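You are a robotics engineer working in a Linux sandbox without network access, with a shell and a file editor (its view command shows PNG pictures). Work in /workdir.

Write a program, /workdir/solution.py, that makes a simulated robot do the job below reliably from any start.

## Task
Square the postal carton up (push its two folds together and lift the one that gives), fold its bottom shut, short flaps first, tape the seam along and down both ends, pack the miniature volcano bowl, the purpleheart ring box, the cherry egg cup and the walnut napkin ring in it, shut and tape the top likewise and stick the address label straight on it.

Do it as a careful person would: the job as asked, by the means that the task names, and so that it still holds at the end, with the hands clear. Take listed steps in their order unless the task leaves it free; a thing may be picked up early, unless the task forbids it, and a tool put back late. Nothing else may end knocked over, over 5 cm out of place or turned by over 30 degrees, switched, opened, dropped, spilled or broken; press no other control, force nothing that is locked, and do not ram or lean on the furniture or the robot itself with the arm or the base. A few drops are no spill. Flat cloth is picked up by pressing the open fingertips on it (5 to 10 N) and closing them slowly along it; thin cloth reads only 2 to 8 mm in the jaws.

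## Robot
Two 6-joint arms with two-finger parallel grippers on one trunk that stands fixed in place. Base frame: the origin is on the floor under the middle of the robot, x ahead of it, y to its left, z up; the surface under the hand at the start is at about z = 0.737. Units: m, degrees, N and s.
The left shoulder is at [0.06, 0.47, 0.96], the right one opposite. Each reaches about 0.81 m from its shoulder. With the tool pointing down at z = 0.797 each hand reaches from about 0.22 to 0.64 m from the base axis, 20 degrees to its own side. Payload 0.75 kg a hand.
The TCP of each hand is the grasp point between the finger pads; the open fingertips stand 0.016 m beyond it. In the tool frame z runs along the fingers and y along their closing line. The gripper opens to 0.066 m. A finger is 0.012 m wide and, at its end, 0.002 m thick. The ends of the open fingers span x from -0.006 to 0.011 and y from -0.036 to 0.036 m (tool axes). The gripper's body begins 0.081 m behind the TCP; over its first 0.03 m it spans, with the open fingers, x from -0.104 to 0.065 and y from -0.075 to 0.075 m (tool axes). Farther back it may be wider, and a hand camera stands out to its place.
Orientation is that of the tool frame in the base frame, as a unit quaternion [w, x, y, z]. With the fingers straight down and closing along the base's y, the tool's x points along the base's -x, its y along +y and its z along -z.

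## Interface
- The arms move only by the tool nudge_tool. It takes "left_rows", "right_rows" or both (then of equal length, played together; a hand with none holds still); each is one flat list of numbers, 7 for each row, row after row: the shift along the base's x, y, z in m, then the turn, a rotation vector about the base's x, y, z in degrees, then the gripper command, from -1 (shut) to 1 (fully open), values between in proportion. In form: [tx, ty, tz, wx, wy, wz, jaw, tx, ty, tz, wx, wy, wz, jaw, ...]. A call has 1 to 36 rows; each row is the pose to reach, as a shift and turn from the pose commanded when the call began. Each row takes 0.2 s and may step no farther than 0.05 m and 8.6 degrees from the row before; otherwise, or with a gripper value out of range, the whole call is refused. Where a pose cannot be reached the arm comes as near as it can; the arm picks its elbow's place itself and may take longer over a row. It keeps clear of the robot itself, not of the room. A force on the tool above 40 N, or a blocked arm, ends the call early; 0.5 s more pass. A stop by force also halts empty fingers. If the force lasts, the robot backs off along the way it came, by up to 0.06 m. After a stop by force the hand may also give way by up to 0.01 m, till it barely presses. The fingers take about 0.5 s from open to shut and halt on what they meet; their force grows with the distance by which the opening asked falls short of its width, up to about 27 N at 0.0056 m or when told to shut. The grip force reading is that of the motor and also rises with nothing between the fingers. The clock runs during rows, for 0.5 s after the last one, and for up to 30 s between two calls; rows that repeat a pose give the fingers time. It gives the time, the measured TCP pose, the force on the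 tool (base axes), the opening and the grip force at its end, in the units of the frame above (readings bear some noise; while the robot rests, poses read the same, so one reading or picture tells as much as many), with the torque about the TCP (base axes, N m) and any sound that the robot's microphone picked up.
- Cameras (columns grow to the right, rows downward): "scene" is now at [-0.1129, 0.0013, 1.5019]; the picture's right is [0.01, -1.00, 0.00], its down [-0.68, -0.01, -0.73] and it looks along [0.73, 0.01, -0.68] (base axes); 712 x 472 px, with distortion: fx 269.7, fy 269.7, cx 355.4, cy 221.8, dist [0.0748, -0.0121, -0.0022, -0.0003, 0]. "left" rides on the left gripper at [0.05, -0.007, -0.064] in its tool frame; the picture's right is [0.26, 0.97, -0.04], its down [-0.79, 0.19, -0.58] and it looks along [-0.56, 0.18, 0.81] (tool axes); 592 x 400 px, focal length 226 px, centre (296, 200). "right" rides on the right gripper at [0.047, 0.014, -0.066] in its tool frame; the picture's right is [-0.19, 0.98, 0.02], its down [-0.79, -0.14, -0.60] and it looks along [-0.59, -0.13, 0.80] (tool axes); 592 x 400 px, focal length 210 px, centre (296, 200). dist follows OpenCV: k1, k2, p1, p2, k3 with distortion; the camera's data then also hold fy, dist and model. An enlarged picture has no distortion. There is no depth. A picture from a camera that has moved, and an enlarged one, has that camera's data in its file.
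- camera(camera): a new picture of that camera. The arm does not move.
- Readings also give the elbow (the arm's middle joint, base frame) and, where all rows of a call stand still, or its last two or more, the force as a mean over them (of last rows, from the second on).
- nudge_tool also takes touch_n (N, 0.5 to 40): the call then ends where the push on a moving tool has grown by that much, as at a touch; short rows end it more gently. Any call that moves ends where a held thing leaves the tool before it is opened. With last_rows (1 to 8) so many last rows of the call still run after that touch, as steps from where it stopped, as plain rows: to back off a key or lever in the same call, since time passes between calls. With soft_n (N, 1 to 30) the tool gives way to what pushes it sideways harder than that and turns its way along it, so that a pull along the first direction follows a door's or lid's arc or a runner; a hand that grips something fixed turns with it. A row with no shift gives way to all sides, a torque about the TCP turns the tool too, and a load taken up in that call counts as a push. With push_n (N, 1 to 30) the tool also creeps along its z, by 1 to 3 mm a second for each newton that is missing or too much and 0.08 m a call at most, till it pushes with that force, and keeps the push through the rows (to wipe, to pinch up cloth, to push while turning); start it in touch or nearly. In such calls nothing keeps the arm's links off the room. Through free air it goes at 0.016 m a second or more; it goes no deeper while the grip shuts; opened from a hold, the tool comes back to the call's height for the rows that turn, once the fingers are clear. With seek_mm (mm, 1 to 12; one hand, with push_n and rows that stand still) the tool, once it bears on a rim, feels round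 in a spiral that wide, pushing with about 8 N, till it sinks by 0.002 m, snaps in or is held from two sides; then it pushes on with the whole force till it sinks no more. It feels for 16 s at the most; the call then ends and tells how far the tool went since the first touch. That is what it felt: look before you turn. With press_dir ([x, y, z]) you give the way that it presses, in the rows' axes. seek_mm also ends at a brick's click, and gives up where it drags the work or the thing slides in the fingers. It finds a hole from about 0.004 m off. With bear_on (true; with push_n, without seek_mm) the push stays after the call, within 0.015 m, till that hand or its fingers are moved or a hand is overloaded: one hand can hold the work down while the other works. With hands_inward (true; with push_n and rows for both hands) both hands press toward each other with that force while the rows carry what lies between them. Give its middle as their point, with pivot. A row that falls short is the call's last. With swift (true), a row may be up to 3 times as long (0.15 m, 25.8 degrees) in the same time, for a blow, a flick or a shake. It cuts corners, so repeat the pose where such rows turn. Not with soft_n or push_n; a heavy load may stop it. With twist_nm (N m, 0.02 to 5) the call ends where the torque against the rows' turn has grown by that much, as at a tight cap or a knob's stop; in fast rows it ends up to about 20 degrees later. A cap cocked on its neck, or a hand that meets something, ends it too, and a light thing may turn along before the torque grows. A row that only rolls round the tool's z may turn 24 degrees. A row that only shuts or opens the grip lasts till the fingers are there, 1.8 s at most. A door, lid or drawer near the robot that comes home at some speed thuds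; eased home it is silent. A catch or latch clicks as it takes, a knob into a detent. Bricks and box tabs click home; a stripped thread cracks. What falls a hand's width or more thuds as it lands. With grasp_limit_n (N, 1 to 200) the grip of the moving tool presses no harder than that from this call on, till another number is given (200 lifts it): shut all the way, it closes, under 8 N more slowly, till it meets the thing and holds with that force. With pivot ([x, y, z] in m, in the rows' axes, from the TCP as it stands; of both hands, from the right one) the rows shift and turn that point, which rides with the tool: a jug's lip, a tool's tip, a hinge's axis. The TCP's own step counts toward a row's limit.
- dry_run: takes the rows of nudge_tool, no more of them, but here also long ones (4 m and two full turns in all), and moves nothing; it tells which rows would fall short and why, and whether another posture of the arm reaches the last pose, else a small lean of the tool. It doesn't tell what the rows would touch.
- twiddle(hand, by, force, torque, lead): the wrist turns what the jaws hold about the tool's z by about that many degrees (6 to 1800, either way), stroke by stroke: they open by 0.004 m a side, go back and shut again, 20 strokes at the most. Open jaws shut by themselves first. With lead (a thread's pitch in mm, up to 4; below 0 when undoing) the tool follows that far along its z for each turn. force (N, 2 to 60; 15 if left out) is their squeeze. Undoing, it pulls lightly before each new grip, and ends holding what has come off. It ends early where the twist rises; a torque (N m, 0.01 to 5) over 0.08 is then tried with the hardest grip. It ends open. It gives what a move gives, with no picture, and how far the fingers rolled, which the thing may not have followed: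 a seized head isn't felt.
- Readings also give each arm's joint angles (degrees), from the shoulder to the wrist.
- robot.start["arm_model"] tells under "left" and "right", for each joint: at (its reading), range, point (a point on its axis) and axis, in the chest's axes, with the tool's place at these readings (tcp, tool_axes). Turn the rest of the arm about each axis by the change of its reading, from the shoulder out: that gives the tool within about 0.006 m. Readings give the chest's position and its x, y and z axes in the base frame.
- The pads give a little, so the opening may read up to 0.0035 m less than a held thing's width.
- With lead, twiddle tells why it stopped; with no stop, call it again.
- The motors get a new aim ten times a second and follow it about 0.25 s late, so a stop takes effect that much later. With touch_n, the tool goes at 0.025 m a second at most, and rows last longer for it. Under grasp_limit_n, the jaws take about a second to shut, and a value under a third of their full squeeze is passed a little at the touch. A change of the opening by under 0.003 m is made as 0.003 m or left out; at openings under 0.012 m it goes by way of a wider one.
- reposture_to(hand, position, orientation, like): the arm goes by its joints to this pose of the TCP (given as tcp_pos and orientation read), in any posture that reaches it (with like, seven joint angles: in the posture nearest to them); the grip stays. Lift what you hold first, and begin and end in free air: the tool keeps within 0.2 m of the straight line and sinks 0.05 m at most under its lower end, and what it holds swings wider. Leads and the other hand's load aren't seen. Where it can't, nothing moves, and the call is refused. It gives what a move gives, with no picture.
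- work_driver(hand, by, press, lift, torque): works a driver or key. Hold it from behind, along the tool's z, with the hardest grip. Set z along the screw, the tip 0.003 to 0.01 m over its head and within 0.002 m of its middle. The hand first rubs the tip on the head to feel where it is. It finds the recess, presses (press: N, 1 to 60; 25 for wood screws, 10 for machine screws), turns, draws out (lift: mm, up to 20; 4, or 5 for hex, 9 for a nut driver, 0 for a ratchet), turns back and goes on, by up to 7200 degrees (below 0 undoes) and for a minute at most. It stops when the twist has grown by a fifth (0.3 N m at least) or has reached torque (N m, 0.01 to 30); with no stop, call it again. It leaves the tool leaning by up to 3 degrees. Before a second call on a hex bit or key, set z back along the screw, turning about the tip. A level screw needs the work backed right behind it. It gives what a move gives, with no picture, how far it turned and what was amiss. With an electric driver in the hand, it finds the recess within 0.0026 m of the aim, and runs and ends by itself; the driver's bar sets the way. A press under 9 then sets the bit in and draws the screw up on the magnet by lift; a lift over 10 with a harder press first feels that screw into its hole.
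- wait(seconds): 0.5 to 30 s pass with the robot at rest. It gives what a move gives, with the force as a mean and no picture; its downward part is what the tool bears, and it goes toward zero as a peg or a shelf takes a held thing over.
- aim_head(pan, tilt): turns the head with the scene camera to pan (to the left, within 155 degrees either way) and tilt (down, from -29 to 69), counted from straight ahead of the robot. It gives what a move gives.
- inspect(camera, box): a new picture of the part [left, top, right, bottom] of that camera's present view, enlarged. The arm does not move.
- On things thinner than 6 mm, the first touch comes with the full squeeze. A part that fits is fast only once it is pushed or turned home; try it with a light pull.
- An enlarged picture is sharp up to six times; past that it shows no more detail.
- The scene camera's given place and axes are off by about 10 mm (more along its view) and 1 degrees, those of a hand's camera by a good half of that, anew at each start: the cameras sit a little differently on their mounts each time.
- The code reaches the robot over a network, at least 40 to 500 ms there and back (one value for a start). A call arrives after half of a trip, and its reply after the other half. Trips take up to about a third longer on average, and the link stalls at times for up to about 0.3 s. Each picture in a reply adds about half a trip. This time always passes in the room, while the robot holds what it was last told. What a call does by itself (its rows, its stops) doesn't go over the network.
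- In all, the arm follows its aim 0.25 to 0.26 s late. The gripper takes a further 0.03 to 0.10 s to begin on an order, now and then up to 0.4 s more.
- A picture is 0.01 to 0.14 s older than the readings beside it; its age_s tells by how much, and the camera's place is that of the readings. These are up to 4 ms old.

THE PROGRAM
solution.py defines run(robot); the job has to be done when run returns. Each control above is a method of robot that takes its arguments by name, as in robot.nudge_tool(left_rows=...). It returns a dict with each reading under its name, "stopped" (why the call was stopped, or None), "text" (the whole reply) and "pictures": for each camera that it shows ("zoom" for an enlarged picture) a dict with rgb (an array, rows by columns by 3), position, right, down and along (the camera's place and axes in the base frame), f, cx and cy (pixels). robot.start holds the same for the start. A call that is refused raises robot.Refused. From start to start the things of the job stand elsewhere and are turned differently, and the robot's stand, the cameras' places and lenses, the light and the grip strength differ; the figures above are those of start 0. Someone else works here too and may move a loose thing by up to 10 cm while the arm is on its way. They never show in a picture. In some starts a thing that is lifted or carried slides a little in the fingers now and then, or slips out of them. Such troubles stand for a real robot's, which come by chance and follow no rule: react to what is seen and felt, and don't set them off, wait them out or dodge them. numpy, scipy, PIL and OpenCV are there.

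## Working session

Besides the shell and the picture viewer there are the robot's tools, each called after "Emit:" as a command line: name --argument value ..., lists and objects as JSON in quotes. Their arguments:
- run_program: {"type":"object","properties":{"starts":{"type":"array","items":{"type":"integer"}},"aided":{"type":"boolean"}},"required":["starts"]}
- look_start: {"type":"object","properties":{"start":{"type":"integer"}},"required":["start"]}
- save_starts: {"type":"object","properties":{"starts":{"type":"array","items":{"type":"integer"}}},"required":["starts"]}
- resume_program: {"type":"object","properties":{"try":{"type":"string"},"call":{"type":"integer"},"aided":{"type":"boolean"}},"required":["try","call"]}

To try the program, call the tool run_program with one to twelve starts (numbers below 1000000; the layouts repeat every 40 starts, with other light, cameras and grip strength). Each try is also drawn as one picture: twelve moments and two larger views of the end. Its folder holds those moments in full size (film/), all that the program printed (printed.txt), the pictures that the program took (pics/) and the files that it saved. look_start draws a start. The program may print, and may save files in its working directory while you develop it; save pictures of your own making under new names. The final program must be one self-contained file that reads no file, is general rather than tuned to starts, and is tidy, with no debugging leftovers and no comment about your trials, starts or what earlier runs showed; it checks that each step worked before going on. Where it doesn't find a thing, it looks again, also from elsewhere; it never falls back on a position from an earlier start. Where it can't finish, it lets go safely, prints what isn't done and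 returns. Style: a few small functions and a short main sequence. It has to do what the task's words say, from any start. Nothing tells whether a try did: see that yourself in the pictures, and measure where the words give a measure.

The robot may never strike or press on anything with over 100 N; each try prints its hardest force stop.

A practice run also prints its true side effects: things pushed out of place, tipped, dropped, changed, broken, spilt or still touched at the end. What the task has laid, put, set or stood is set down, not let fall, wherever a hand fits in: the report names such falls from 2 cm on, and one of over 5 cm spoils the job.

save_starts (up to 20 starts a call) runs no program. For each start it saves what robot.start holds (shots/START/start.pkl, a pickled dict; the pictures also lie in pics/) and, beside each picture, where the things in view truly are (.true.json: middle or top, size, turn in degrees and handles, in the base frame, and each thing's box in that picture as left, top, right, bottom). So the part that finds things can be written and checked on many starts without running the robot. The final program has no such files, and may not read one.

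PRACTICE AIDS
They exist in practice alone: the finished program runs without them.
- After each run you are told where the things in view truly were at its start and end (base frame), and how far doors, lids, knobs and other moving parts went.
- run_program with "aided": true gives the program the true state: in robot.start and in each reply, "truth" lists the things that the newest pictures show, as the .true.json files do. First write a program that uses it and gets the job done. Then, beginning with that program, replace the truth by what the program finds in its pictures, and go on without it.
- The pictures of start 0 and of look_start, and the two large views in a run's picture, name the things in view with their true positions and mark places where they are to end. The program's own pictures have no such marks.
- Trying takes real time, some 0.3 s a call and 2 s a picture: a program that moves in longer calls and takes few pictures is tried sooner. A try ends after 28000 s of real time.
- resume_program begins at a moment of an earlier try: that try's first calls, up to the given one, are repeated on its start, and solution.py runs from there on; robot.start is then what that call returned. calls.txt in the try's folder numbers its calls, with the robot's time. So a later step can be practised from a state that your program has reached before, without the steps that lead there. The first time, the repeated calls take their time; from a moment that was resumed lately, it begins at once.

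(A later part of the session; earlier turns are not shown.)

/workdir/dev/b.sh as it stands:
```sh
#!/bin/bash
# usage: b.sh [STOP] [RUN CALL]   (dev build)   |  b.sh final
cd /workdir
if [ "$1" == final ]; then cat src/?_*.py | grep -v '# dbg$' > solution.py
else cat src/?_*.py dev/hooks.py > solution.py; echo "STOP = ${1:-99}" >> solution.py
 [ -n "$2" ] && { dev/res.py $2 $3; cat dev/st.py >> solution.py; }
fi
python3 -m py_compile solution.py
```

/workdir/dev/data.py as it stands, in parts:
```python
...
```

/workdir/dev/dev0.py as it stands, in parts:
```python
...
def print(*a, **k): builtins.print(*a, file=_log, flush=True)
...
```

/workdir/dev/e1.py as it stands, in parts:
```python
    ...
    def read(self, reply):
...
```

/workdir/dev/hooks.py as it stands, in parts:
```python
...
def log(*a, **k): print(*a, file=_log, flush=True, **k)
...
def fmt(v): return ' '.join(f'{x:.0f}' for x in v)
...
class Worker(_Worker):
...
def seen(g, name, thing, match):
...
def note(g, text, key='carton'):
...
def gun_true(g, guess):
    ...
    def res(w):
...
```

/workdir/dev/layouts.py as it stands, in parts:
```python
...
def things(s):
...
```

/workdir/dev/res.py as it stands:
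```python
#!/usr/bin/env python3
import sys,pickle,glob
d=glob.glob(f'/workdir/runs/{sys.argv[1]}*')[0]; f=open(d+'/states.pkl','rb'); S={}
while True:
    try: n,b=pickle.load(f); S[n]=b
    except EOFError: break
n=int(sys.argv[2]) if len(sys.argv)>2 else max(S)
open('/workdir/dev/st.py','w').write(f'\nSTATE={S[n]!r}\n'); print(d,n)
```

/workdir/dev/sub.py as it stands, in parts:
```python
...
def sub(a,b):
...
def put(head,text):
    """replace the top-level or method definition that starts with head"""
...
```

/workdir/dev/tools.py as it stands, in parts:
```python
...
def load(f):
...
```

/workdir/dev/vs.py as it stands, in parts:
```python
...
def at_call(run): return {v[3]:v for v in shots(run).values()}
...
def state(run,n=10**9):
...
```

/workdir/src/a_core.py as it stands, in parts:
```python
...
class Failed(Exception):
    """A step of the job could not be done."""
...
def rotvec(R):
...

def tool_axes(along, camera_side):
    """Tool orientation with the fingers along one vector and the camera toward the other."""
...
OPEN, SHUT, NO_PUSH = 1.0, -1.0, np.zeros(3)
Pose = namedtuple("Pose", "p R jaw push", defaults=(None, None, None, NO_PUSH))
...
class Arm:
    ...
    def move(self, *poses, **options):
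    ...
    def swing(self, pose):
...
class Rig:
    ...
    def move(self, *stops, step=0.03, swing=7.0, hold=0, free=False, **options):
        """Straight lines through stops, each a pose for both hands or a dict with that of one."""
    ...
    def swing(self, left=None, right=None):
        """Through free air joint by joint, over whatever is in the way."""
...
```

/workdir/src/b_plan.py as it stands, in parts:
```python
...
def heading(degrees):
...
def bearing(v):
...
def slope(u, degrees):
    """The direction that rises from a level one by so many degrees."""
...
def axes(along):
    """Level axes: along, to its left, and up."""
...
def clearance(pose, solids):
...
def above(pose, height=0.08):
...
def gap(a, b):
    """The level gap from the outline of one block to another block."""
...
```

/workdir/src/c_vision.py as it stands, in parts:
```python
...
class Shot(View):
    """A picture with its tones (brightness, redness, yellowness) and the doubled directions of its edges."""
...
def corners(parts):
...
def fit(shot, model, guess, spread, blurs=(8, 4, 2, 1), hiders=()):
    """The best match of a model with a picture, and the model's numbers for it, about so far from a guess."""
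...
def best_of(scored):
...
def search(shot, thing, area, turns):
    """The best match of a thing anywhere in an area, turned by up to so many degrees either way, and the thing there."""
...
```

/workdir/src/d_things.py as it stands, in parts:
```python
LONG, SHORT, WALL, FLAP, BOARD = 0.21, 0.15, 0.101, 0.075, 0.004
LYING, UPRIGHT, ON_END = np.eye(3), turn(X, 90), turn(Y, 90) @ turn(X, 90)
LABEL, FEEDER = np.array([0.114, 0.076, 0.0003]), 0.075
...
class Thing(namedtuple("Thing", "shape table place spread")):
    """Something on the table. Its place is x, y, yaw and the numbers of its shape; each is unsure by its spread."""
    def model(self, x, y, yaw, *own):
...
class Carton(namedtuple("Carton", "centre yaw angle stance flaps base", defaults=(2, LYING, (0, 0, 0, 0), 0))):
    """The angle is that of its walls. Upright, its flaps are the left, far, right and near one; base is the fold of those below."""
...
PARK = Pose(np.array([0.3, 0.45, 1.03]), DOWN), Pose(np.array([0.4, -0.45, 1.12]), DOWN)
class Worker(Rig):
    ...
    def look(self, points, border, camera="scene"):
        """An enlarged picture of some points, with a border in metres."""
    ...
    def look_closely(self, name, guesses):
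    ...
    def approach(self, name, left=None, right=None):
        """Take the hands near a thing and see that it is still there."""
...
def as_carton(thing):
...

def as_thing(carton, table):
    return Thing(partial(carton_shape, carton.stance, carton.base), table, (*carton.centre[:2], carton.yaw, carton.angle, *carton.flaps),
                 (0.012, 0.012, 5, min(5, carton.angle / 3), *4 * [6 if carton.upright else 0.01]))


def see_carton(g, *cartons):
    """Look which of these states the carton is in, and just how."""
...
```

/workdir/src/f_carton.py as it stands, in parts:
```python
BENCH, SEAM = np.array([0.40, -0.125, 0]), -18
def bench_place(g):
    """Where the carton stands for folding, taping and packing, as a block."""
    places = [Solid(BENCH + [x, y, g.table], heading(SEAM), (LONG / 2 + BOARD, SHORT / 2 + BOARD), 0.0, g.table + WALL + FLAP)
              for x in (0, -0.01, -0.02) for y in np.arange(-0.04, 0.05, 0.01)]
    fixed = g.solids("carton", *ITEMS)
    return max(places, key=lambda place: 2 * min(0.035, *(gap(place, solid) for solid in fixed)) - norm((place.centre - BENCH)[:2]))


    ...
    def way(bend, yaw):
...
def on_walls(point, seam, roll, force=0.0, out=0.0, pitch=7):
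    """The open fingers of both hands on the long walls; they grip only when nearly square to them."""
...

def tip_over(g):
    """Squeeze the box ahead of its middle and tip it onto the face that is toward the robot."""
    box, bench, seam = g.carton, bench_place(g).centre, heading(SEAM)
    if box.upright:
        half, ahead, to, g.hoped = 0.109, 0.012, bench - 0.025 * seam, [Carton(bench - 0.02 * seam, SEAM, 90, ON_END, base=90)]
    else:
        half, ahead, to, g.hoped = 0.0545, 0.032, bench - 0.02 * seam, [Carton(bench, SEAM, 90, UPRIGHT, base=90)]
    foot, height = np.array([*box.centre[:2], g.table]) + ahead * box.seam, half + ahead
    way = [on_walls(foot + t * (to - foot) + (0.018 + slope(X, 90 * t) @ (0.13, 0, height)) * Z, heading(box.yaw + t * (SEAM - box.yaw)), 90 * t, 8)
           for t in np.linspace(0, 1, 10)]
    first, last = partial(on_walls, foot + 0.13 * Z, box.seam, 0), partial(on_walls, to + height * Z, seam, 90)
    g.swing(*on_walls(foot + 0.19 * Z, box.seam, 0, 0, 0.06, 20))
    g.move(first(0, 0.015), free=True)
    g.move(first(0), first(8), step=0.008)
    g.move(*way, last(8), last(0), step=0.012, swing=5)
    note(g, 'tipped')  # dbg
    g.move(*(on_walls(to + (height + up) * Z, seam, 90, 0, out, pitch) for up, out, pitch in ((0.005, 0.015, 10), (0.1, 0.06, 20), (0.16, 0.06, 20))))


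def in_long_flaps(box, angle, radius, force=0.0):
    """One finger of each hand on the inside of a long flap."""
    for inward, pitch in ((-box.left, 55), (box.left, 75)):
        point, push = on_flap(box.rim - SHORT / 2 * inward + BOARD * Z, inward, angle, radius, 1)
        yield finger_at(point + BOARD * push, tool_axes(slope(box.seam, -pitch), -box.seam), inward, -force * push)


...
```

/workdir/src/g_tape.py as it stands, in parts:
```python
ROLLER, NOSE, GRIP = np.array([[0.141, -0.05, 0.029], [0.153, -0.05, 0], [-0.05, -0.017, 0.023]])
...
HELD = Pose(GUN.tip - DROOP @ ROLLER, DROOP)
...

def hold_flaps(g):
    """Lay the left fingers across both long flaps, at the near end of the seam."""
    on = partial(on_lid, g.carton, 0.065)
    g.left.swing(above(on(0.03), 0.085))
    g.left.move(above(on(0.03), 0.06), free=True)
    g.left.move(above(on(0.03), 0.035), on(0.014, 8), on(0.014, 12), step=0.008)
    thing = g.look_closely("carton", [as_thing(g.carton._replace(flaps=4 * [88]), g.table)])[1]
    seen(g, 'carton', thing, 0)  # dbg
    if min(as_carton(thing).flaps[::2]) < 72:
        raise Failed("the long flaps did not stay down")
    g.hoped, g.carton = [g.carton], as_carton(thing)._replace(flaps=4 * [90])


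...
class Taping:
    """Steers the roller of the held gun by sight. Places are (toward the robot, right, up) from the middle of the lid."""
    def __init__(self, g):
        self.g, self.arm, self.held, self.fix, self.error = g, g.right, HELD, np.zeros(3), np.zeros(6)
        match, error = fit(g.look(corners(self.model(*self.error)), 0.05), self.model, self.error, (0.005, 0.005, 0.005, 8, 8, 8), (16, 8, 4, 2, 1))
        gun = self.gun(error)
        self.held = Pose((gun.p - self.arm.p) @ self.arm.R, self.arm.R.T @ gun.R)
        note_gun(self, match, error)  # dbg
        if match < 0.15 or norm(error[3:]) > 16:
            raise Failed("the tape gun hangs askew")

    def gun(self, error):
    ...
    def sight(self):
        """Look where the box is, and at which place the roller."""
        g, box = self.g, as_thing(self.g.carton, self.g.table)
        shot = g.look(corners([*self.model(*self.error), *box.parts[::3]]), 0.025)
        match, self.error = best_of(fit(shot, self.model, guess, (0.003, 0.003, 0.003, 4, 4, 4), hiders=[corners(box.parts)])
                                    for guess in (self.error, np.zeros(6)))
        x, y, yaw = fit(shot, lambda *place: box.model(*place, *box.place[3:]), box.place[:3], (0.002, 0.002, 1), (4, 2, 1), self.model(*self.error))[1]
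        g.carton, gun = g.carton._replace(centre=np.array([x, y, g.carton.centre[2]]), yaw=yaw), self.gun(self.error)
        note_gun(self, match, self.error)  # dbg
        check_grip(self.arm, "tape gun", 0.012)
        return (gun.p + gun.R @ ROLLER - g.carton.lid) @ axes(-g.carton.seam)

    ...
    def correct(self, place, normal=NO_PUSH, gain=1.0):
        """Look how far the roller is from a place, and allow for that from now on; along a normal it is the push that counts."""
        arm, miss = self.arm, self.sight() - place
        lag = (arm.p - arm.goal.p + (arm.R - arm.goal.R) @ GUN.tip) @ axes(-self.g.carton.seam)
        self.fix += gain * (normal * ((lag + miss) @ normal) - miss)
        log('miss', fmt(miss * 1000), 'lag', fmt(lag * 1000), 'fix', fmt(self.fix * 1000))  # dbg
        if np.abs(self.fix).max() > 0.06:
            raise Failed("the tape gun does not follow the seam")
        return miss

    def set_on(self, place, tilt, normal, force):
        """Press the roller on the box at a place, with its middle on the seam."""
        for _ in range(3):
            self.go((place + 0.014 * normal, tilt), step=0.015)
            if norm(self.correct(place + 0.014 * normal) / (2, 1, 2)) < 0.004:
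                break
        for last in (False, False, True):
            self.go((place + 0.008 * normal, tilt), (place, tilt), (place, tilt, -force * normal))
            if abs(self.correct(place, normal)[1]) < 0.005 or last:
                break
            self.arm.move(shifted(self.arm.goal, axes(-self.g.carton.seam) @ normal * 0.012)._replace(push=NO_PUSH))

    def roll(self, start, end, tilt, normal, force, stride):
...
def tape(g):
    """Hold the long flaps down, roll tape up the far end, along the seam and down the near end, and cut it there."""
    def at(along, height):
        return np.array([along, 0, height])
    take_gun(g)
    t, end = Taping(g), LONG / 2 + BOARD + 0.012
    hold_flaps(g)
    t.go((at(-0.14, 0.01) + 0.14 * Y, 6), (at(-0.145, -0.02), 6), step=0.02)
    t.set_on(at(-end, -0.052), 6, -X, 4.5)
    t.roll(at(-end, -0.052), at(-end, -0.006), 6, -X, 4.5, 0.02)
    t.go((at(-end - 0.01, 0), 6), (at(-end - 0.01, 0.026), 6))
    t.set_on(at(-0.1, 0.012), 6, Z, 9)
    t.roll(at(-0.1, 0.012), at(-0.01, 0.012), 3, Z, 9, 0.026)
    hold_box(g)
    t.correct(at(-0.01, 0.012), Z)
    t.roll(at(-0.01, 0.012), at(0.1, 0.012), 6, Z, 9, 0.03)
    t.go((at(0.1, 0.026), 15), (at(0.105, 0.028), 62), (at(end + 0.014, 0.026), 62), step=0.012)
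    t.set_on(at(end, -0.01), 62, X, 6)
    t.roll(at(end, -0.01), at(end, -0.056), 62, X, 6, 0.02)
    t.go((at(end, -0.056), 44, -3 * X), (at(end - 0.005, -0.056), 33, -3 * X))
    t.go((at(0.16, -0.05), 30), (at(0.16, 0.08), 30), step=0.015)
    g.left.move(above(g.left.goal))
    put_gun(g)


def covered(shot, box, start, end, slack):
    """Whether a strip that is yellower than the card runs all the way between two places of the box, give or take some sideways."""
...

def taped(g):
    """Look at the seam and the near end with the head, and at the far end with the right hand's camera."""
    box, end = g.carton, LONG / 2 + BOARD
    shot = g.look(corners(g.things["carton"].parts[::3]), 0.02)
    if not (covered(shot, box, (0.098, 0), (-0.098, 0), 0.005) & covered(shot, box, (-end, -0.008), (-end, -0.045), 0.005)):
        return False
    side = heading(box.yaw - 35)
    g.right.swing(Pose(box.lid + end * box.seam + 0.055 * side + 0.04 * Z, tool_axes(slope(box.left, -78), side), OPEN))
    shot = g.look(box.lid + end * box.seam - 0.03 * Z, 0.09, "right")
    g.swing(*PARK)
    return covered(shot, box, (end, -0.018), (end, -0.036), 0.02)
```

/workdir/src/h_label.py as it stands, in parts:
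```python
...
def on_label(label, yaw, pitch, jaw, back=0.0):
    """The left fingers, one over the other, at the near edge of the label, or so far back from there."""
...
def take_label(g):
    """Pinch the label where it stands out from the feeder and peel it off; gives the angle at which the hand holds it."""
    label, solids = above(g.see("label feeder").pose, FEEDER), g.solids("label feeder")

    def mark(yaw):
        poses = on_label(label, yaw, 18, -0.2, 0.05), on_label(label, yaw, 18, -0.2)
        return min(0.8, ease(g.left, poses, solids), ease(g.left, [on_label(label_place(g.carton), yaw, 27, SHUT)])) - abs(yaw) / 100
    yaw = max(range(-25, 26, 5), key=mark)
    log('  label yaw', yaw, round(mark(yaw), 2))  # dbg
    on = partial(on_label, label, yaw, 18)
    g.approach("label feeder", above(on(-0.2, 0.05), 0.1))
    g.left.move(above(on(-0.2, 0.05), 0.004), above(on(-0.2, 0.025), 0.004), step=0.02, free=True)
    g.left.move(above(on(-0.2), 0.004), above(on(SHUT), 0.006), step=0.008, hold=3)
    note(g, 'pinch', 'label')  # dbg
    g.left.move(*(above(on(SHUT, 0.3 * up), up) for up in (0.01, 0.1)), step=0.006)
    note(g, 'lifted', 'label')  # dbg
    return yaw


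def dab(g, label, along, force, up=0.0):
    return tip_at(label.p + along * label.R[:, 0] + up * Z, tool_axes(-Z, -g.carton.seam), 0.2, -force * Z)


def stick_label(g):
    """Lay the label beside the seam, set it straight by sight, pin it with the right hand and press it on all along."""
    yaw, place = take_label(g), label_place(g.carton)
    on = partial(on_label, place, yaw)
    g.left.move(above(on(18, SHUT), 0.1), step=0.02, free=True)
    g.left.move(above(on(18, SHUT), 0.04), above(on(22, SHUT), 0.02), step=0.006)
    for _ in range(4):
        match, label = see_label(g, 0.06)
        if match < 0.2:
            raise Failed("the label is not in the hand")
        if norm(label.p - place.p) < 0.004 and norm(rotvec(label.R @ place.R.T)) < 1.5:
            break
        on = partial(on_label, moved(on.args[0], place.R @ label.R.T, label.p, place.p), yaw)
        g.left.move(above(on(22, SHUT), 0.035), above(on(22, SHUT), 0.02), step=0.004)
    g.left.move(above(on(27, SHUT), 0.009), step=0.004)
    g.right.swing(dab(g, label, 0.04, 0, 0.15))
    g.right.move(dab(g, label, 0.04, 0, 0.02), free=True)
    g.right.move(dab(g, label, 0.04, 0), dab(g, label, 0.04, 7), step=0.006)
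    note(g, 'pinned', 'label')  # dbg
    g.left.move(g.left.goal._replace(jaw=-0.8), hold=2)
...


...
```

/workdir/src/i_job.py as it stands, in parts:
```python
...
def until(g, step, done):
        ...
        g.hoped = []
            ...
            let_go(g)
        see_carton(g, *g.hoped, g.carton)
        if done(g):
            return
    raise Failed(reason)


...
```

View /workdir/pics/m.png

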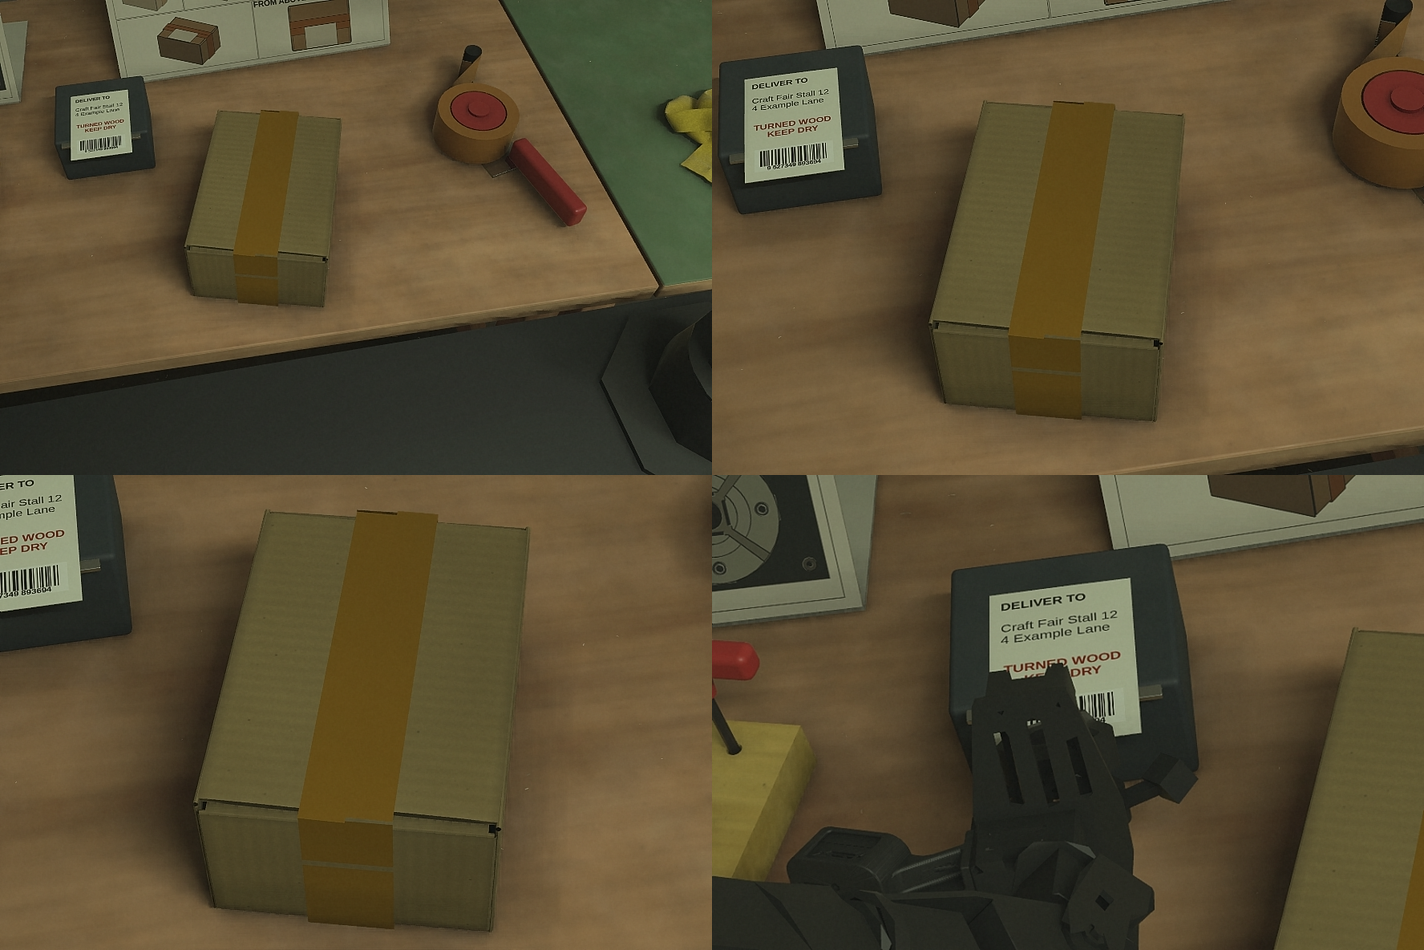

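```bash
cd /workdir/dev; cat > t12.py <<'E'
from vs import *
import multiprocessing as mp
def episodes(run):
    out=[]
    for l in open(f'/workdir/runs/{run}/log.txt'):
        m=re.search(r' (\d+) [\d.]+ (held|e )',l)
        if m: out.append([]) if m[2]=='held' else 0; out[-1].append(int(m[1]))
    return out
def job(a):
    run,ep,var=a; S=at_call(run); g=state(run,ep[0]); g.carton=g.carton._replace(flaps=4*[90]); res=[]; t=Taping.__new__(Taping); t.arm,t.held,t.g=g.right,HELD,g; err=np.zeros(6)
    for i,n in enumerate(ep):
        F,g.truth,r,_=S[n]; g.right.read(r); shot=Shot(load(F),g.head.error); box=as_thing(g.carton,g.table); H=[corners(box.parts)]
        if i==0:
            m,e=fit(shot,t.model,err,(*3*[var[0]],8,8,8),(16,8,4,2,1)); gun=t.gun(e); t.held=Pose((gun.p-t.arm.p)@t.arm.R,t.arm.R.T@gun.R); e0=np.r_[e[:3]@t.arm.R*1000,e[3:]@t.arm.R]
        else:
            m,err=best_of(fit(shot,t.model,gs,(*3*[var[1]],*3*[var[2]]),hiders=H) for gs in (err*np.r_[3*[var[3]],1,1,1],np.zeros(6))); gun=t.gun(err)
        if 'tape gun' in g.truth:
            c,G=gun_true(g,g.right.R@HELD.R); true=c+G@(ROLLER-.029*Z); P=(c+G@(GRIP-.029*Z)-t.arm.p)@t.arm.R
            res.append(np.r_[(gun.p+gun.R@ROLLER-true)@axes(-g.carton.seam)*1000,m*100,P*1000,rotvec(t.arm.R.T@G@HELD.R.T),(true-t.arm.p)@t.arm.R*1000])
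    return np.array(res),e0
if __name__=='__main__':
  E=[(r,e) for r in sys.argv[2:] for e in episodes(r)]
  for var in eval(sys.argv[1]):
    print(var)
    for (r,e),(R,e0) in zip(E,mp.Pool(2).map(job,[(r,e,var) for r,e in E])):
        print(' ',r[4:],'e0',fmt(e0,0),'| mean',fmt(R.mean(0)[:4],0),'range',fmt(np.ptp(R[:,:3],axis=0),0),'| true grip/rot/roller',fmt(R.mean(0)[4:],0),'range',fmt(np.ptp(R[:,4:],axis=0),0))
E
OMP_NUM_THREADS=1 timeout 570 python3 t12.py "[(.005,.003,4,1),(.003,.001,4,0),(.002,.0003,3,0)]" 082_start3 082_start9 082_start14
```

```text
(0.005, 0.003, 4, 1)
  start3 e0 -1 1 6 5 1 3 | mean 4 -1 4 65 range 18 9 12 | true grip/rot/roller 13 -4 9 4 2 4 146 32 144 range 8 8 4 7 5 15 13 60 13
  start3 e0 -6 -2 9 5 2 3 | mean 3 1 2 60 range 9 8 7 | true grip/rot/roller 13 -4 8 4 3 4 148 33 141 range 9 10 4 8 10 23 13 77 24
  start9 e0 -2 2 2 1 2 -2 | mean -6 -5 2 56 range 14 5 10 | true grip/rot/roller 13 4 -2 4 5 4 153 42 125 range 7 11 9 6 15 23 10 71 44
  start9 e0 -1 2 2 2 3 -1 | mean -5 -2 3 53 range 8 6 7 | true grip/rot/roller 18 3 -1 4 7 0 163 30 122 range 8 10 7 6 19 16 30 56 60
  start14 e0 2 -1 -1 0 8 -1 | mean -1 1 1 56 range 18 11 11 | true grip/rot/roller 15 -1 -8 3 9 0 167 29 108 range 2 6 4 6 15 13 22 33 42
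(0.003, 0.001, 4, 0)
  start3 e0 -1 2 6 5 1 3 | mean 3 -1 3 63 range 13 5 6 | true grip/rot/roller 13 -4 9 4 2 4 146 32 144 range 8 8 4 7 5 15 13 60 13
  start3 e0 -1 2 5 5 1 3 | mean 3 1 3 60 range 7 7 6 | true grip/rot/roller 13 -4 8 4 3 4 148 33 141 range 9 10 4 8 10 23 13 77 24
  start9 e0 -1 2 2 1 2 -2 | mean -5 -4 2 55 range 13 6 10 | true grip/rot/roller 13 4 -2 4 5 4 153 42 125 range 7 11 9 6 15 23 10 71 44
  start9 e0 -1 2 1 2 3 -1 | mean -2 -2 5 51 range 17 6 9 | true grip/rot/roller 18 3 -1 4 7 0 163 30 122 range 8 10 7 6 19 16 30 56 60
  start14 e0 1 -2 -0 0 8 -1 | mean -3 -1 -2 55 range 15 18 6 | true grip/rot/roller 15 -1 -8 3 9 0 167 29 108 range 2 6 4 6 15 13 22 33 42
(0.002, 0.0003, 3, 0)
  start3 e0 -0 3 5 5 1 3 | mean 8 1 2 58 range 19 10 19 | true grip/rot/roller 13 -4 9 4 2 4 146 32 144 range 8 8 4 7 5 15 13 60 13
  start3 e0 -1 3 4 5 1 3 | mean 5 1 7 56 range 14 6 16 | true grip/rot/roller 13 -4 8 4 3 4 148 33 141 range 9 10 4 8 10 23 13 77 24
  start9 e0 -1 2 2 1 2 -2 | mean -1 -4 2 50 range 21 5 17 | true grip/rot/roller 13 4 -2 4 5 4 153 42 125 range 7 11 9 6 15 23 10 71 44
  start9 e0 -1 2 1 2 3 -1 | mean 1 -1 9 47 range 22 10 16 | true grip/rot/roller 18 3 -1 4 7 0 163 30 122 range 8 10 7 6 19 16 30 56 60
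  start14 e0 2 -1 -1 0 8 -2 | mean 2 -0 -1 50 range 10 23 4 | true grip/rot/roller 15 -1 -8 3 9 0 167 29 108 range 2 6 4 6 15 13 22 33 42
```

```bash
cd /workdir/dev; cat >> vs.py <<'E'
def calls(run):
    f=open(f'/workdir/runs/{run}/calls.pkl','rb'); n=pickle.load(open(f'/workdir/runs/{run}/start.pkl','rb'))['n']; C={}
    while True:
        try: n+=1; C[n]=pickle.load(f)
        except EOFError: return C
E
cat > t.py <<'E'
from vs import *
for r,a,b in(('082_start3',277,296),('082_start3',566,575),('082_start9',285,293),('082_start14',290,309)):
    C=calls(r); print(r)
    for n in range(a,b):
        k,kw,x=C[n]
        if k=='nudge_tool' and 'right_rows' in kw: print(' ',n,fmt(x['right_joint angles'],0),'F',fmt(x['right_contact_force'],0),'L',fmt(x['left_contact_force'],0),x['right_finger_gap'])
E
python3 t.py
```

```text
082_start3
  278 45 -2 0 88 24 56 -32 F 5 2 6 L 2 -1 16 0.0218
  280 101 -3 0 117 -74 63 38 F 2 -5 -5 L 0 -1 16 0.0218
  281 101 -0 0 121 -78 61 45 F -2 1 -2 L 1 0 17 0.0218
  283 102 1 0 121 -78 62 47 F 0 -0 -1 L 0 -1 16 0.0218
  285 99 2 0 121 -79 61 43 F -5 8 -6 L 1 -1 16 0.0242
  287 98 1 0 123 -80 59 45 F -7 6 -4 L 0 -2 16 0.0242
  289 96 -1 0 128 -84 56 49 F -7 6 -5 L 0 -2 15 0.0242
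  291 94 -2 0 133 -89 53 54 F -8 7 -6 L 1 -2 16 0.0246
  293 66 -14 0 118 -22 27 -10 F -10 -2 -6 L 0 -1 16 0.025
  294 71 -15 0 92 -12 56 -17 F -2 -4 -8 L 1 -1 16 0.0238
082_start3
  566 99 12 0 121 -84 60 57 F -7 3 -2 L 1 -1 16 0.0246
  568 98 14 0 122 -86 59 60 F -9 2 -2 L 1 -1 16 0.0254
  570 98 16 0 122 -88 59 63 F -8 2 -2 L 1 -1 16 0.0257
  572 76 -1 0 118 -53 29 30 F -6 1 -8 L 1 -2 16 0.0261
  573 80 -6 0 95 -29 52 7 F 0 1 -7 L 1 -1 17 0.023
082_start9
  285 100 9 0 113 -90 66 54 F -9 8 -3 L -2 1 19 0.0253
  287 100 10 0 114 -91 66 56 F -6 2 -1 L -1 1 18 0.0256
  289 99 11 0 115 -93 65 59 F -8 2 -1 L -2 2 18 0.0262
  291 79 -2 0 107 -56 41 30 F -6 3 -7 L -3 2 16 0.0262
  292 84 -2 0 78 -39 64 12 F -1 -5 -8 L -2 2 18 0.0234
082_start14
  290 50 -4 0 96 14 42 -31 F 4 3 6 L -4 3 17 0.0193
  292 102 0 0 121 -98 61 53 F 2 -5 -4 L -3 3 16 0.0193
  293 103 4 0 124 -102 62 61 F 0 1 0 L -3 3 16 0.019
  295 103 7 0 124 -104 63 65 F 0 1 -2 L -4 3 16 0.019
  297 100 6 0 126 -106 61 62 F -6 7 -7 L -4 4 16 0.0193
  299 102 7 0 124 -104 62 65 F 2 -4 -3 L -3 3 18 0.0193
  300 97 -0 0 131 -110 56 62 F -6 7 -6 L -4 2 17 0.0193
  302 94 -4 0 140 -119 53 72 F -7 5 -6 L -3 2 17 0.0193
  304 90 -6 0 146 -131 50 80 F -8 5 -6 L -1 2 17 0.0193
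  306 88 -3 0 148 -137 52 87 F -7 2 0 L -1 1 16 0.0196
  308 64 -12 0 128 -80 4 34 F -9 -5 -1 L -2 3 17 0.0202
```

```bash
cd /workdir; grep -E "tipped|  in |put:|grip:|shift" runs/082_start9/log.txt | sed 's/<[^>]*> //g' | cut -c1-150; grep -E " carton 0" runs/082_start9/log.txt | sed 's/<[^>]*> //g'| tail -13 | cut -c1-130;  OMP_NUM_THREADS=1 python3 dev/mock2.py 9 | grep '!!'
```

```text
  shift egg cup left 290 30 745 -> 380 180 745 0 -24 -23 -21 -19 -18 ease 100 100 -1.00
  124 grip: 285 25 762 yaw -3 tilt 0 z -2 37 tip 287 31 10 | l -3 1 -3 F 1 -1 2 g 38
  129 put: 377 174 766 yaw -1 tilt 0 z 1 41 tip 379 181 11 | l -1 1 -2 F -2 1 2 g 38
  shift napkin ring left 374 63 745 -> 360 260 745 0 -76 -47 -25 -20 -20 ease 74 100 -1.00
  140 grip: 369 64 758 yaw 10 tilt 0 z -2 29 tip 373 65 9 | l -1 1 -1 F -2 2 1 g 50
  145 put: 357 259 759 yaw 10 tilt 1 z -2 30 tip 361 259 10 | l 1 -1 -1 F -0 -0 2 g 50
  314 tipped: 404 -51 855 yaw -111 tilt 89 a 88 bb90 bf90 bl92 | l 6 3 -2 F -3 6 2 g 53 | r 3 -1 2 F -2 -2 3 g 53
  324 tipped: 423 -57 807 yaw -22 tilt 94 a 88 bb90 bf90 bl91 br90 | l 4 4 -0 F -0 2 -1 g 53 | r 1 -1 -0 F -2 -1 3 g 53
  shift egg cup left 380 177 745 -> 300 120 745 0 -30 8 42 46 49 ease 83 100 -1.00
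  346 grip: 377 176 762 yaw -1 tilt 0 z -2 37 tip 377 177 12 | l -3 -1 -1 F -2 0 3 g 39
  351 put: 299 119 762 yaw -1 tilt 0 z -2 37 tip 299 120 13 | l -1 0 0 F 1 0 3 g 39
  in egg cup 10 33
  366 grip: 296 120 762 yaw -1 tilt 0 z -2 37 tip 301 119 5 | r -2 -2 -8 F 1 -2 1 g 36
  371 put: 428 -102 778 yaw -34 tilt 0 z 13 53 tip 433 -102 21 | r -1 -1 -2 F 1 -1 2 g 36
  shift volcano bowl left 301 221 745 -> 300 120 745 -20 8 44 44 47 49 ease 68 100 -1.00
  384 grip: 295 221 753 yaw 86 tilt 0 z -2 19 tip 300 222 1 | l -1 1 -3 F 1 -1 2 g 39
  389 put: 293 117 755 yaw 65 tilt 0 z 0 21 tip 298 119 5 | l -2 -1 -0 F -0 -1 2 g 39
  in volcano bowl 7 32
  402 grip: 288 120 753 yaw 67 tilt 0 z -2 19 tip 293 120 2 | r -4 1 -3 F -3 -5 3 g 39
  407 put: 362 -78 768 yaw 103 tilt 1 z 11 34 tip 369 -78 17 | r -2 2 2 F -0 1 3 g 39
  shift napkin ring left 357 259 745 -> 300 120 745 0 -27 -9 35 49 49 ease 100 100 -1.00
  420 grip: 356 260 758 yaw 10 tilt 0 z -2 29 tip 356 260 9 | l -1 1 -2 F -2 2 4 g 51
  425 put: 299 120 760 yaw 10 tilt 0 z -1 31 tip 299 119 12 | l -1 -1 1 F 2 0 2 g 51
  in napkin ring 15 23
  438 grip: 297 121 758 yaw 11 tilt 0 z -2 29 tip 302 121 9 | r 2 -1 -2 F -0 -0 3 g 50
  444 put: 420 -168 769 yaw -135 tilt 1 z 8 40 tip 427 -162 21 | r 2 -0 0 F 0 0 2 g 50
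  shift ring box left 457 184 745 -> 300 120 745 0 -28 -9 34 49 49 ease 95 100 -1.00
  456 grip: 454 181 765 yaw -179 tilt 0 z -2 42 tip 455 185 8 | l -1 1 -5 F -1 0 4 g 48
  461 put: 297 115 768 yaw -178 tilt 1 z 1 45 tip 299 119 12 | l -1 -1 -1 F -0 -1 1 g 48
  in ring box 16 4
  473 grip: 297 115 765 yaw -179 tilt 0 z -2 42 tip 303 116 8 | r -1 -1 -5 F -1 -1 4 g 47
  479 put: 357 -145 780 yaw -35 tilt 1 z 12 57 tip 365 -141 24 | r -0 -0 0 F 1 0 1 g 47
  394 carton 0.50 398 -121 -19 88 -18 1 -24 1 | e ? yaw -19 tilt 90 a -1 tb-25
  411 carton 0.51 402 -121 -19 87 -18 1 -24 1 | e ? yaw -19 tilt 90 a -1 tb-25
  431 carton 0.50 402 -121 -19 87 -18 1 -24 1 | e ? yaw -19 tilt 90 a -1 tb-25
  448 carton 0.50 402 -121 -19 87 -18 1 -24 1 | e ? yaw -19 tilt 90 a -1 tb-25
  467 carton 0.50 402 -121 -19 87 -18 1 -24 1 | e ? yaw -19 tilt 90 a -1 tb-25
  484 carton 0.50 402 -121 -19 87 -18 1 -24 0 | e ? yaw -19 tilt 90 a -1 tb-25
  493 carton 0.61 402 -122 -21 88 -18 86 -24 88 | e ? yaw -21 tilt 90 a -1 tb-25
  502 carton 0.58 403 -117 -18 88 53 90 54 89 | e ? yaw -18 tilt 90 a -1 
  517 carton 0.00 406 -93 -17 89 82 91 90 87 | e 5 4 yaw -17 tilt 90 a 89 bb90 bl90 tb90 tf79 tl90 tr90
  search carton 0.43 0.61
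  588 carton 0.46 409 -95 -17 84 52 89 41 89 | e ? yaw -17 tilt 90 a -1 
  619 carton 0.46 409 -95 -17 84 52 89 41 88 | e ? yaw -17 tilt 90 a -1 
  647 carton 0.45 409 -94 -17 85 97 89 41 95 | e ? yaw -17 tilt 90 a -1 
  !! near left label feeder -9 tip_over:1114
  !! near left label feeder -1 tip_over:1116
```

```bash
cd /workdir/dev && cat > e4.py <<'E'
from sub import *
# tape
sub("(0.005, 0.005, 0.005, 8, 8, 8)","(0.003, 0.003, 0.003, 8, 8, 8)")
sub("box.place[:3], (0.002, 0.002, 1), (4, 2, 1), self.model(*self.error))[1]","box.place[:3], (0.004, 0.004, 2), hiders=self.model(*self.error))[1]")
sub("np.abs(self.fix).max() > 0.06","np.abs(self.fix).max() > 0.1")
sub('''    def set_on(self, place, tilt, normal, force):
        """Press the roller on the box at a place, with its middle on the seam."""''','''    def set_on(self, place, tilt, normal, force, give=0.0):
        """Press the roller on the box at a place, with its middle on the seam, allowing for the give of the grip."""''')
sub('''                break
        for last in''','''                break
        self.fix -= give
        for last in''')
sub('''    t.set_on(at(end, -0.01), 62, X, 6)
    t.roll(at(end, -0.01), at(end, -0.056), 62, X, 6, 0.02)''','''    g.left.move(g.left.goal._replace(push=g.left.goal.push - 4 * g.carton.seam))
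    t.set_on(at(end, -0.01), 62, X, 5, (0, 0.005, -0.005))
    t.roll(at(end, -0.01), at(end, -0.056), 62, X, 5, 0.02)''')
sub("    g.left.move(above(g.left.goal))\n    put_gun","    g.left.move(g.left.goal._replace(push=-10 * Z), above(g.left.goal))\n    put_gun")
sub('''    thing = g.look_closely("carton", [as_thing(g.carton._replace(flaps=4 * [88]), g.table)])[1]
    seen(g, 'carton', thing, 0)  # dbg
    if min(as_carton(thing).flaps[::2]) < 72:
        raise Failed("the long flaps did not stay down")
    g.hoped, g.carton = [g.carton], as_carton(thing)._replace(flaps=4 * [90])''','''    box = see_shut(g, 4 * [88])
    if min(box.flaps[::2]) < 72:
        raise Failed("the long flaps did not stay down")
    g.hoped, g.carton = [box._replace(flaps=g.carton.flaps)], box._replace(flaps=LEVEL)''')
sub('''def hold_flaps(g):''','''def see_shut(g, flaps):
    match, thing = g.look_closely("carton", [as_thing(g.carton._replace(flaps=flaps), g.table)])
    seen(g, 'carton', thing, match)  # dbg
    return as_carton(thing)


def hold_flaps(g):''')
sub("LYING, UPRIGHT, ON_END = np.eye(3),","LEVEL = (90, 90, 90, 90)\nLYING, UPRIGHT, ON_END = np.eye(3),")
put('def as_thing(','''
def as_thing(carton, table):
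    loose = carton.upright and norm(np.subtract(carton.flaps, LEVEL)) > 1
    return Thing(partial(carton_shape, carton.stance, carton.base), table, (*carton.centre[:2], carton.yaw, carton.angle, *carton.flaps),
                 (0.012, 0.012, 5, min(5, carton.angle / 3), *4 * [6 if loose else 0.01]))
''')
put('def taped(','''
def taped(g):
    """Look at the seam and the near end with the head, and at the far end with the right hand's camera."""
    box, end = see_shut(g, LEVEL), LONG / 2 + BOARD
    shot = g.look(corners(g.things["carton"].parts[::3]), 0.02)
    if not (covered(shot, box, (0.098, 0), (-0.098, 0), 0.005) & covered(shot, box, (-end, -0.008), (-end, -0.045), 0.005)):
        return False
    g.carton = box
    centre_box(g)
    box, side = g.carton, heading(g.carton.yaw - 35)
    g.right.swing(Pose(box.lid + end * box.seam + 0.055 * side + 0.04 * Z, tool_axes(slope(box.left, -78), side), OPEN))
    shot = g.look(box.lid + end * box.seam - 0.03 * Z, 0.09, "right")
    g.swing(*PARK)
    return covered(shot, box, (end, -0.018), (end, -0.036), 0.02)
''')
sub('''def tip_over(g):''','''def carry_box(g, way):
    """Squeeze the box between the hands and take it along a way of points, each with its seam and roll."""
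    def off(point, seam, roll, up):
        return on_walls(point + up * Z, seam, roll, 0, 0.06, 20)
    first, last = partial(on_walls, *way[0]), partial(on_walls, *way[-1])
    g.approach("carton", *off(*way[0], 0.1))
    g.move(first(0, 0.015), free=True)
    g.move(first(0), first(8), step=0.008)
    g.move(*(on_walls(point + 0.018 * Z, seam, roll, 8) for point, seam, roll in way), last(8), last(0), step=0.012, swing=5)
    note(g, 'tipped')  # dbg
    g.move(last(0, 0.015, 10), off(*way[-1], 0.1), off(*way[-1], 0.16))


def centre_box(g):
    """Take the upright box back to the bench if it has got away from there."""
    box, bench = g.carton, bench_place(g).centre
    if box.upright and (norm((box.centre - bench)[:2] / (0.025, 0.04)) > 1 or abs(box.yaw - SEAM) > 14):
        to, up = box._replace(centre=np.array([*bench[:2], box.centre[2]]), yaw=SEAM), 0.032 * Z
        log('  !! centre box', fmt((box.centre - bench)[:2] * 1000), round(box.yaw))  # dbg
        carry_box(g, [(box.centre + up, box.seam, 90), (to.centre + up, to.seam, 90)])
        see_carton(g, to, box)


def tip_over(g):''')
s=open('../src/f_carton.py').read(); i=s.index('    way = [on_walls(foot + t'); j=s.index('\n\ndef in_long_flaps')
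open('../src/f_carton.py','w').write(s[:i]+'''    carry_box(g, [(foot + t * (to - foot) + slope(X, 90 * t) @ (0.13, 0, height) * Z, heading(box.yaw + t * (SEAM - box.yaw)), 90 * t)
                  for t in np.linspace(0, 1, 10)])
'''+s[j:])
sub('''        try:
            step(g)
''','''        try:
            centre_box(g)
            step(g)
''')
sub('''        see_carton(g, *g.hoped, g.carton)
        if done(g):
            return
''','''        with suppress(Failed):
            see_carton(g, *g.hoped, g.carton)
            if done(g):
                return
''')
# label
sub('''    g.left.move(above(on(-0.2, 0.05), 0.004), above(on(-0.2, 0.025), 0.004), step=0.02, free=True)
    g.left.move(above(on(-0.2), 0.004), above(on(SHUT), 0.006), step=0.008, hold=3)''','''    g.left.move(on(0, 0.05), on(0, 0.025), step=0.02, free=True)
    g.left.move(on(0), above(on(SHUT), 0.003), step=0.008, hold=3)''')
sub("on_label(label, yaw, 18, -0.2, 0.05), on_label(label, yaw, 18, -0.2)","on_label(label, yaw, 18, 0, 0.05), on_label(label, yaw, 18, 0)")
sub("above(on(-0.2, 0.05), 0.1))","above(on(0, 0.05), 0.1))")
sub("tool_axes(-Z, -g.carton.seam), 0.2, -force * Z)","tool_axes(slope(g.carton.seam, -75), -g.carton.seam), 0.2, -force * Z)")
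sub("dab(g, label, 0.04, 0, 0.15)","dab(g, label, 0.04, 0, 0.1)")
E
python3 e4.py; cd ..; for s in 9 15 3; do OMP_NUM_THREADS=1 python3 dev/mock2.py $s | grep -E '!!|#|ABORT|rror|FAIL'; done
```

```text
# 9
  !! near left label feeder -9 tip_over:1133/carry_box:1110
  !! near left label feeder -5 tip_over:1133/carry_box:1112
# 15
  !! near left egg cup 3 009/make_room:999/shift_item:818/put:785
  !! near left egg cup 2 009/make_room:999/shift_item:818/put:788
  !! near left label feeder -7 tip_over:1133/carry_box:1108
  !! near left label feeder -7 tip_over:1133/carry_box:1109
  !! near left label feeder 2 tip_over:1133/carry_box:1110
  !! near left label feeder -7 tip_over:1133/carry_box:1108
  !! near left label feeder -7 tip_over:1133/carry_box:1109
  !! near left label feeder -12 tip_over:1133/carry_box:1110
  !! near left label feeder -11 tip_over:1133/carry_box:1112
# 3
  !! near left label feeder 3 tip_over:1133/carry_box:1110
  !! near left label feeder 1 tip_over:1133/carry_box:1112
```

```bash
cd /workdir/dev && cat > e5.py <<'E'
from sub import *
sub('''        with suppress(Failed):
            see_carton(g, *g.hoped, g.carton)
''','''        see_carton(g, *g.hoped, g.carton)
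        with suppress(Failed):
''')
put('def tip_over(','''
def tip_over(g):
    """Squeeze the box ahead of its middle and tip it onto the face that is toward the robot."""
    box, bench, solids = g.carton, bench_place(g).centre, g.solids("carton")
    half, ahead, back, stance = (0.109, 0.012, 0.025, ON_END) if box.upright else (0.0545, 0.032, 0.02, UPRIGHT)
    foot, to = np.array([*box.centre[:2], g.table]) + ahead * box.seam, bench - back * heading(SEAM)

    def way(yaw):
        return [(foot + t * (to - foot) + slope(X, 90 * t) @ (0.13, 0, half + ahead) * Z, heading(box.yaw + t * (yaw - box.yaw)), 90 * t)
                for t in np.linspace(0, 1, 10)]
    yaw = max((SEAM, SEAM + 5, SEAM + 10), key=lambda yaw: min(0.005, *(clearance(next(on_walls(*at)), solids) for at in way(yaw)[3:])))
    g.hoped = [Carton(bench if stance is UPRIGHT else to, yaw, 90, stance, base=90)]
    carry_box(g, way(yaw))
''')
sub('''    return max(places, key=lambda place: 2 * min(0.035, *(gap(place, solid) for solid in fixed)) - norm((place.centre - BENCH)[:2]))''',
'''    return max(places, key=lambda place: 2 * min(0.035, *(gap(place, solid) for solid in fixed)) - norm((place.centre - BENCH)[:2])
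               + 4 * min(0.004, clearance(next(on_walls(place.centre + 0.012 * place.along + 0.13 * Z, place.along, 0)), fixed)))''')
E
python3 e5.py; cd ..; cat > dev/M.sh <<'E'
#!/bin/bash
cd /workdir; echo ${@:-0 1 2 3 4 5 6 7 8 9 10 11 14 15 17 18 19 23 25 26 28} | tr ' ' '\n' | OMP_NUM_THREADS=1 xargs -P2 -I{} sh -c "python3 dev/mock2.py {} 2>&1 | grep -E '!!|ABORT|rror|FAIL|line ' | sed 's/^/{}/'"
E
chmod +x dev/M.sh; dev/M.sh; grep -h bench /tmp/m15/log.txt
```

```text
2  !! near left label feeder 4 tip_over:1137/carry_box:1113
5  !! near right tape gun 3 square_up:1015/push_folds:939
5  !! near right tape gun 2 are_up:1015/push_folds:942/feel_down:363
5  !! near right tape gun 1 are_up:1015/push_folds:942/feel_down:363
5  !! near right tape gun 1 square_up:1015/push_folds:944
10  !! near left ring box 3 tip_over:1137/carry_box:1111
15  !! near left egg cup 3 10/make_room:1000/shift_item:818/put:785
15  !! near left egg cup 2 10/make_room:1000/shift_item:818/put:788
15  !! near left label feeder -7 tip_over:1137/carry_box:1109
15  !! near left label feeder -7 tip_over:1137/carry_box:1110
15  !! near left label feeder 2 tip_over:1137/carry_box:1111
15  !! near left label feeder -7 tip_over:1137/carry_box:1109
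15  !! near left label feeder -7 tip_over:1137/carry_box:1110
15  !! near left label feeder -12 tip_over:1137/carry_box:1111
15  !! near left label feeder -11 tip_over:1137/carry_box:1113
17  !! near left label feeder 3 tip_over:1137/carry_box:1113
28  !! near left label feeder -2 pack_one:868/shift_item:817/pick:774
28  !! near left label feeder 3 pack_one:868/shift_item:817/pick:777
  place 461 -157 5 -> 360 -120 -75 bench 400 -125 741
  place 360 -120 -75 -> 360 -120 -75 bench 400 -125 741
```

```bash
cd /workdir/dev; cat > t.py <<'E'
from layouts import things
for s in (15,28,9):
  print(s,[(k[-12:],[round(x*1000) for x in v['centre'][:2]],round(v.get('yaw',0))) for k,v in things(s).items() if any(w in k for w in('label','gun','rack'))])
E
python3 t.py; python3 -c "
import cv2
im=cv2.imread('/workdir/shots/15/pics/000_scene.png'); cv2.imwrite('/workdir/pics/m.png',cv2.resize(im[170:350,210:520],None,fx=3,fy=3,interpolation=cv2.INTER_CUBIC))"
```

```text
15 [('ddress label', [500, 74], -90), ('red tape gun', [456, -381], -22), ('label feeder', [526, 74], -90), ('screw rack', [426, 258], -117)]
28 [('ddress label', [563, 238], -112)]
9 [('ddress label', [554, 99], -90), ('screw rack', [470, 311], -105), ('label feeder', [580, 99], -90)]
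```

View /workdir/pics/m.png

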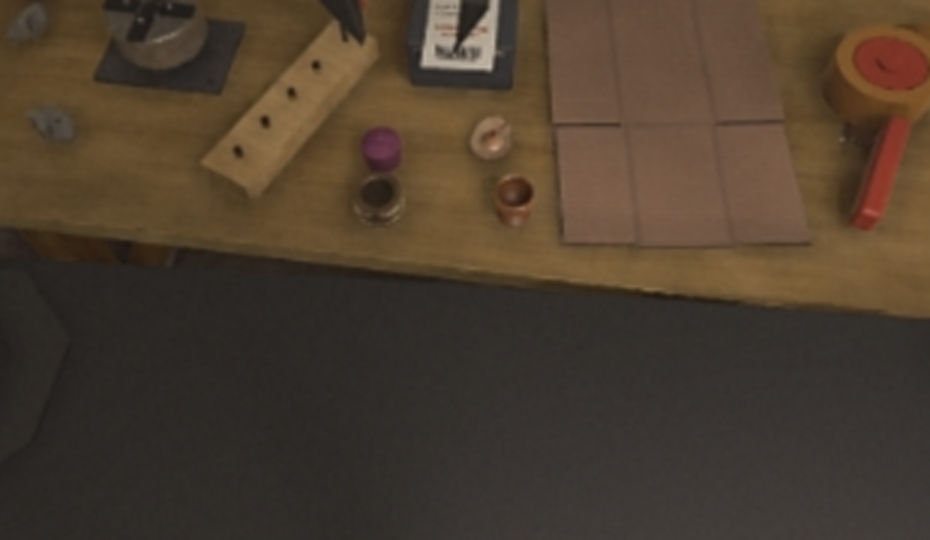

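```bash
cd /workdir/dev && cat > e5.py <<'E'
from sub import *
put('def tip_over(','''
def tip_over(g):
    """Squeeze the box ahead of its middle and tip it onto the face that is toward the robot, higher up where things stand close."""
    box, bench, solids = g.carton, bench_place(g).centre, g.solids("carton")
    half, ahead, back, stance = (0.109, 0.012, 0.025, ON_END) if box.upright else (0.0545, 0.032, 0.02, UPRIGHT)
    foot, to = np.array([*box.centre[:2], g.table]) + ahead * box.seam, bench - back * heading(SEAM)
    ways = [[(foot + t * (to - foot) + slope(X, 90 * t) @ (0.13 + up * (1 + 2 * t), 0, half + ahead) * Z,
              heading(box.yaw + t * (SEAM + yaw - box.yaw)), 90 * t) for t in np.linspace(0, 1, 10)]
            for yaw, up in product((0, 5, 10), (0, 0.006, 0.012))]
    way = max(ways, key=lambda way: min(0.007, *(clearance(next(on_walls(*at)), solids) for at in way)))
    log('  tip', round(1000 * (way[0][0][2] - g.table)), round(bearing(way[-1][1])))  # dbg
    g.hoped = [Carton(to if box.upright else bench, bearing(way[-1][1]), 90, stance, base=90)]
    carry_box(g, way)
''')
sub(''' - norm((place.centre - BENCH)[:2])
               + 4 * min(0.004, clearance(next(on_walls(place.centre + 0.012 * place.along + 0.13 * Z, place.along, 0)), fixed)))''',''' - norm((place.centre - BENCH)[:2]))''')
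E
python3 e5.py; cd ..; dev/M.sh 15 9 3 10; grep -h "  tip" /tmp/m{15,9,3,10}/log.txt; dev/b.sh
```

```text
15  !! near left egg cup 3 009/make_room:999/shift_item:818/put:785
15  !! near left egg cup 2 009/make_room:999/shift_item:818/put:788
15  !! near left label feeder -7 tip_over:1136/carry_box:1108
15  !! near left label feeder -7 tip_over:1136/carry_box:1109
15  !! near left label feeder -12 tip_over:1136/carry_box:1110
15  !! near left label feeder -11 tip_over:1136/carry_box:1112
10  !! near left ring box 3 tip_over:1136/carry_box:1110
  tip 142 -18
  tip 130 -18
  tip 130 -18
  tip 130 -8
  tip 130 -18
  tip 130 -13
  tip 130 -18
  tip 130 -18
```

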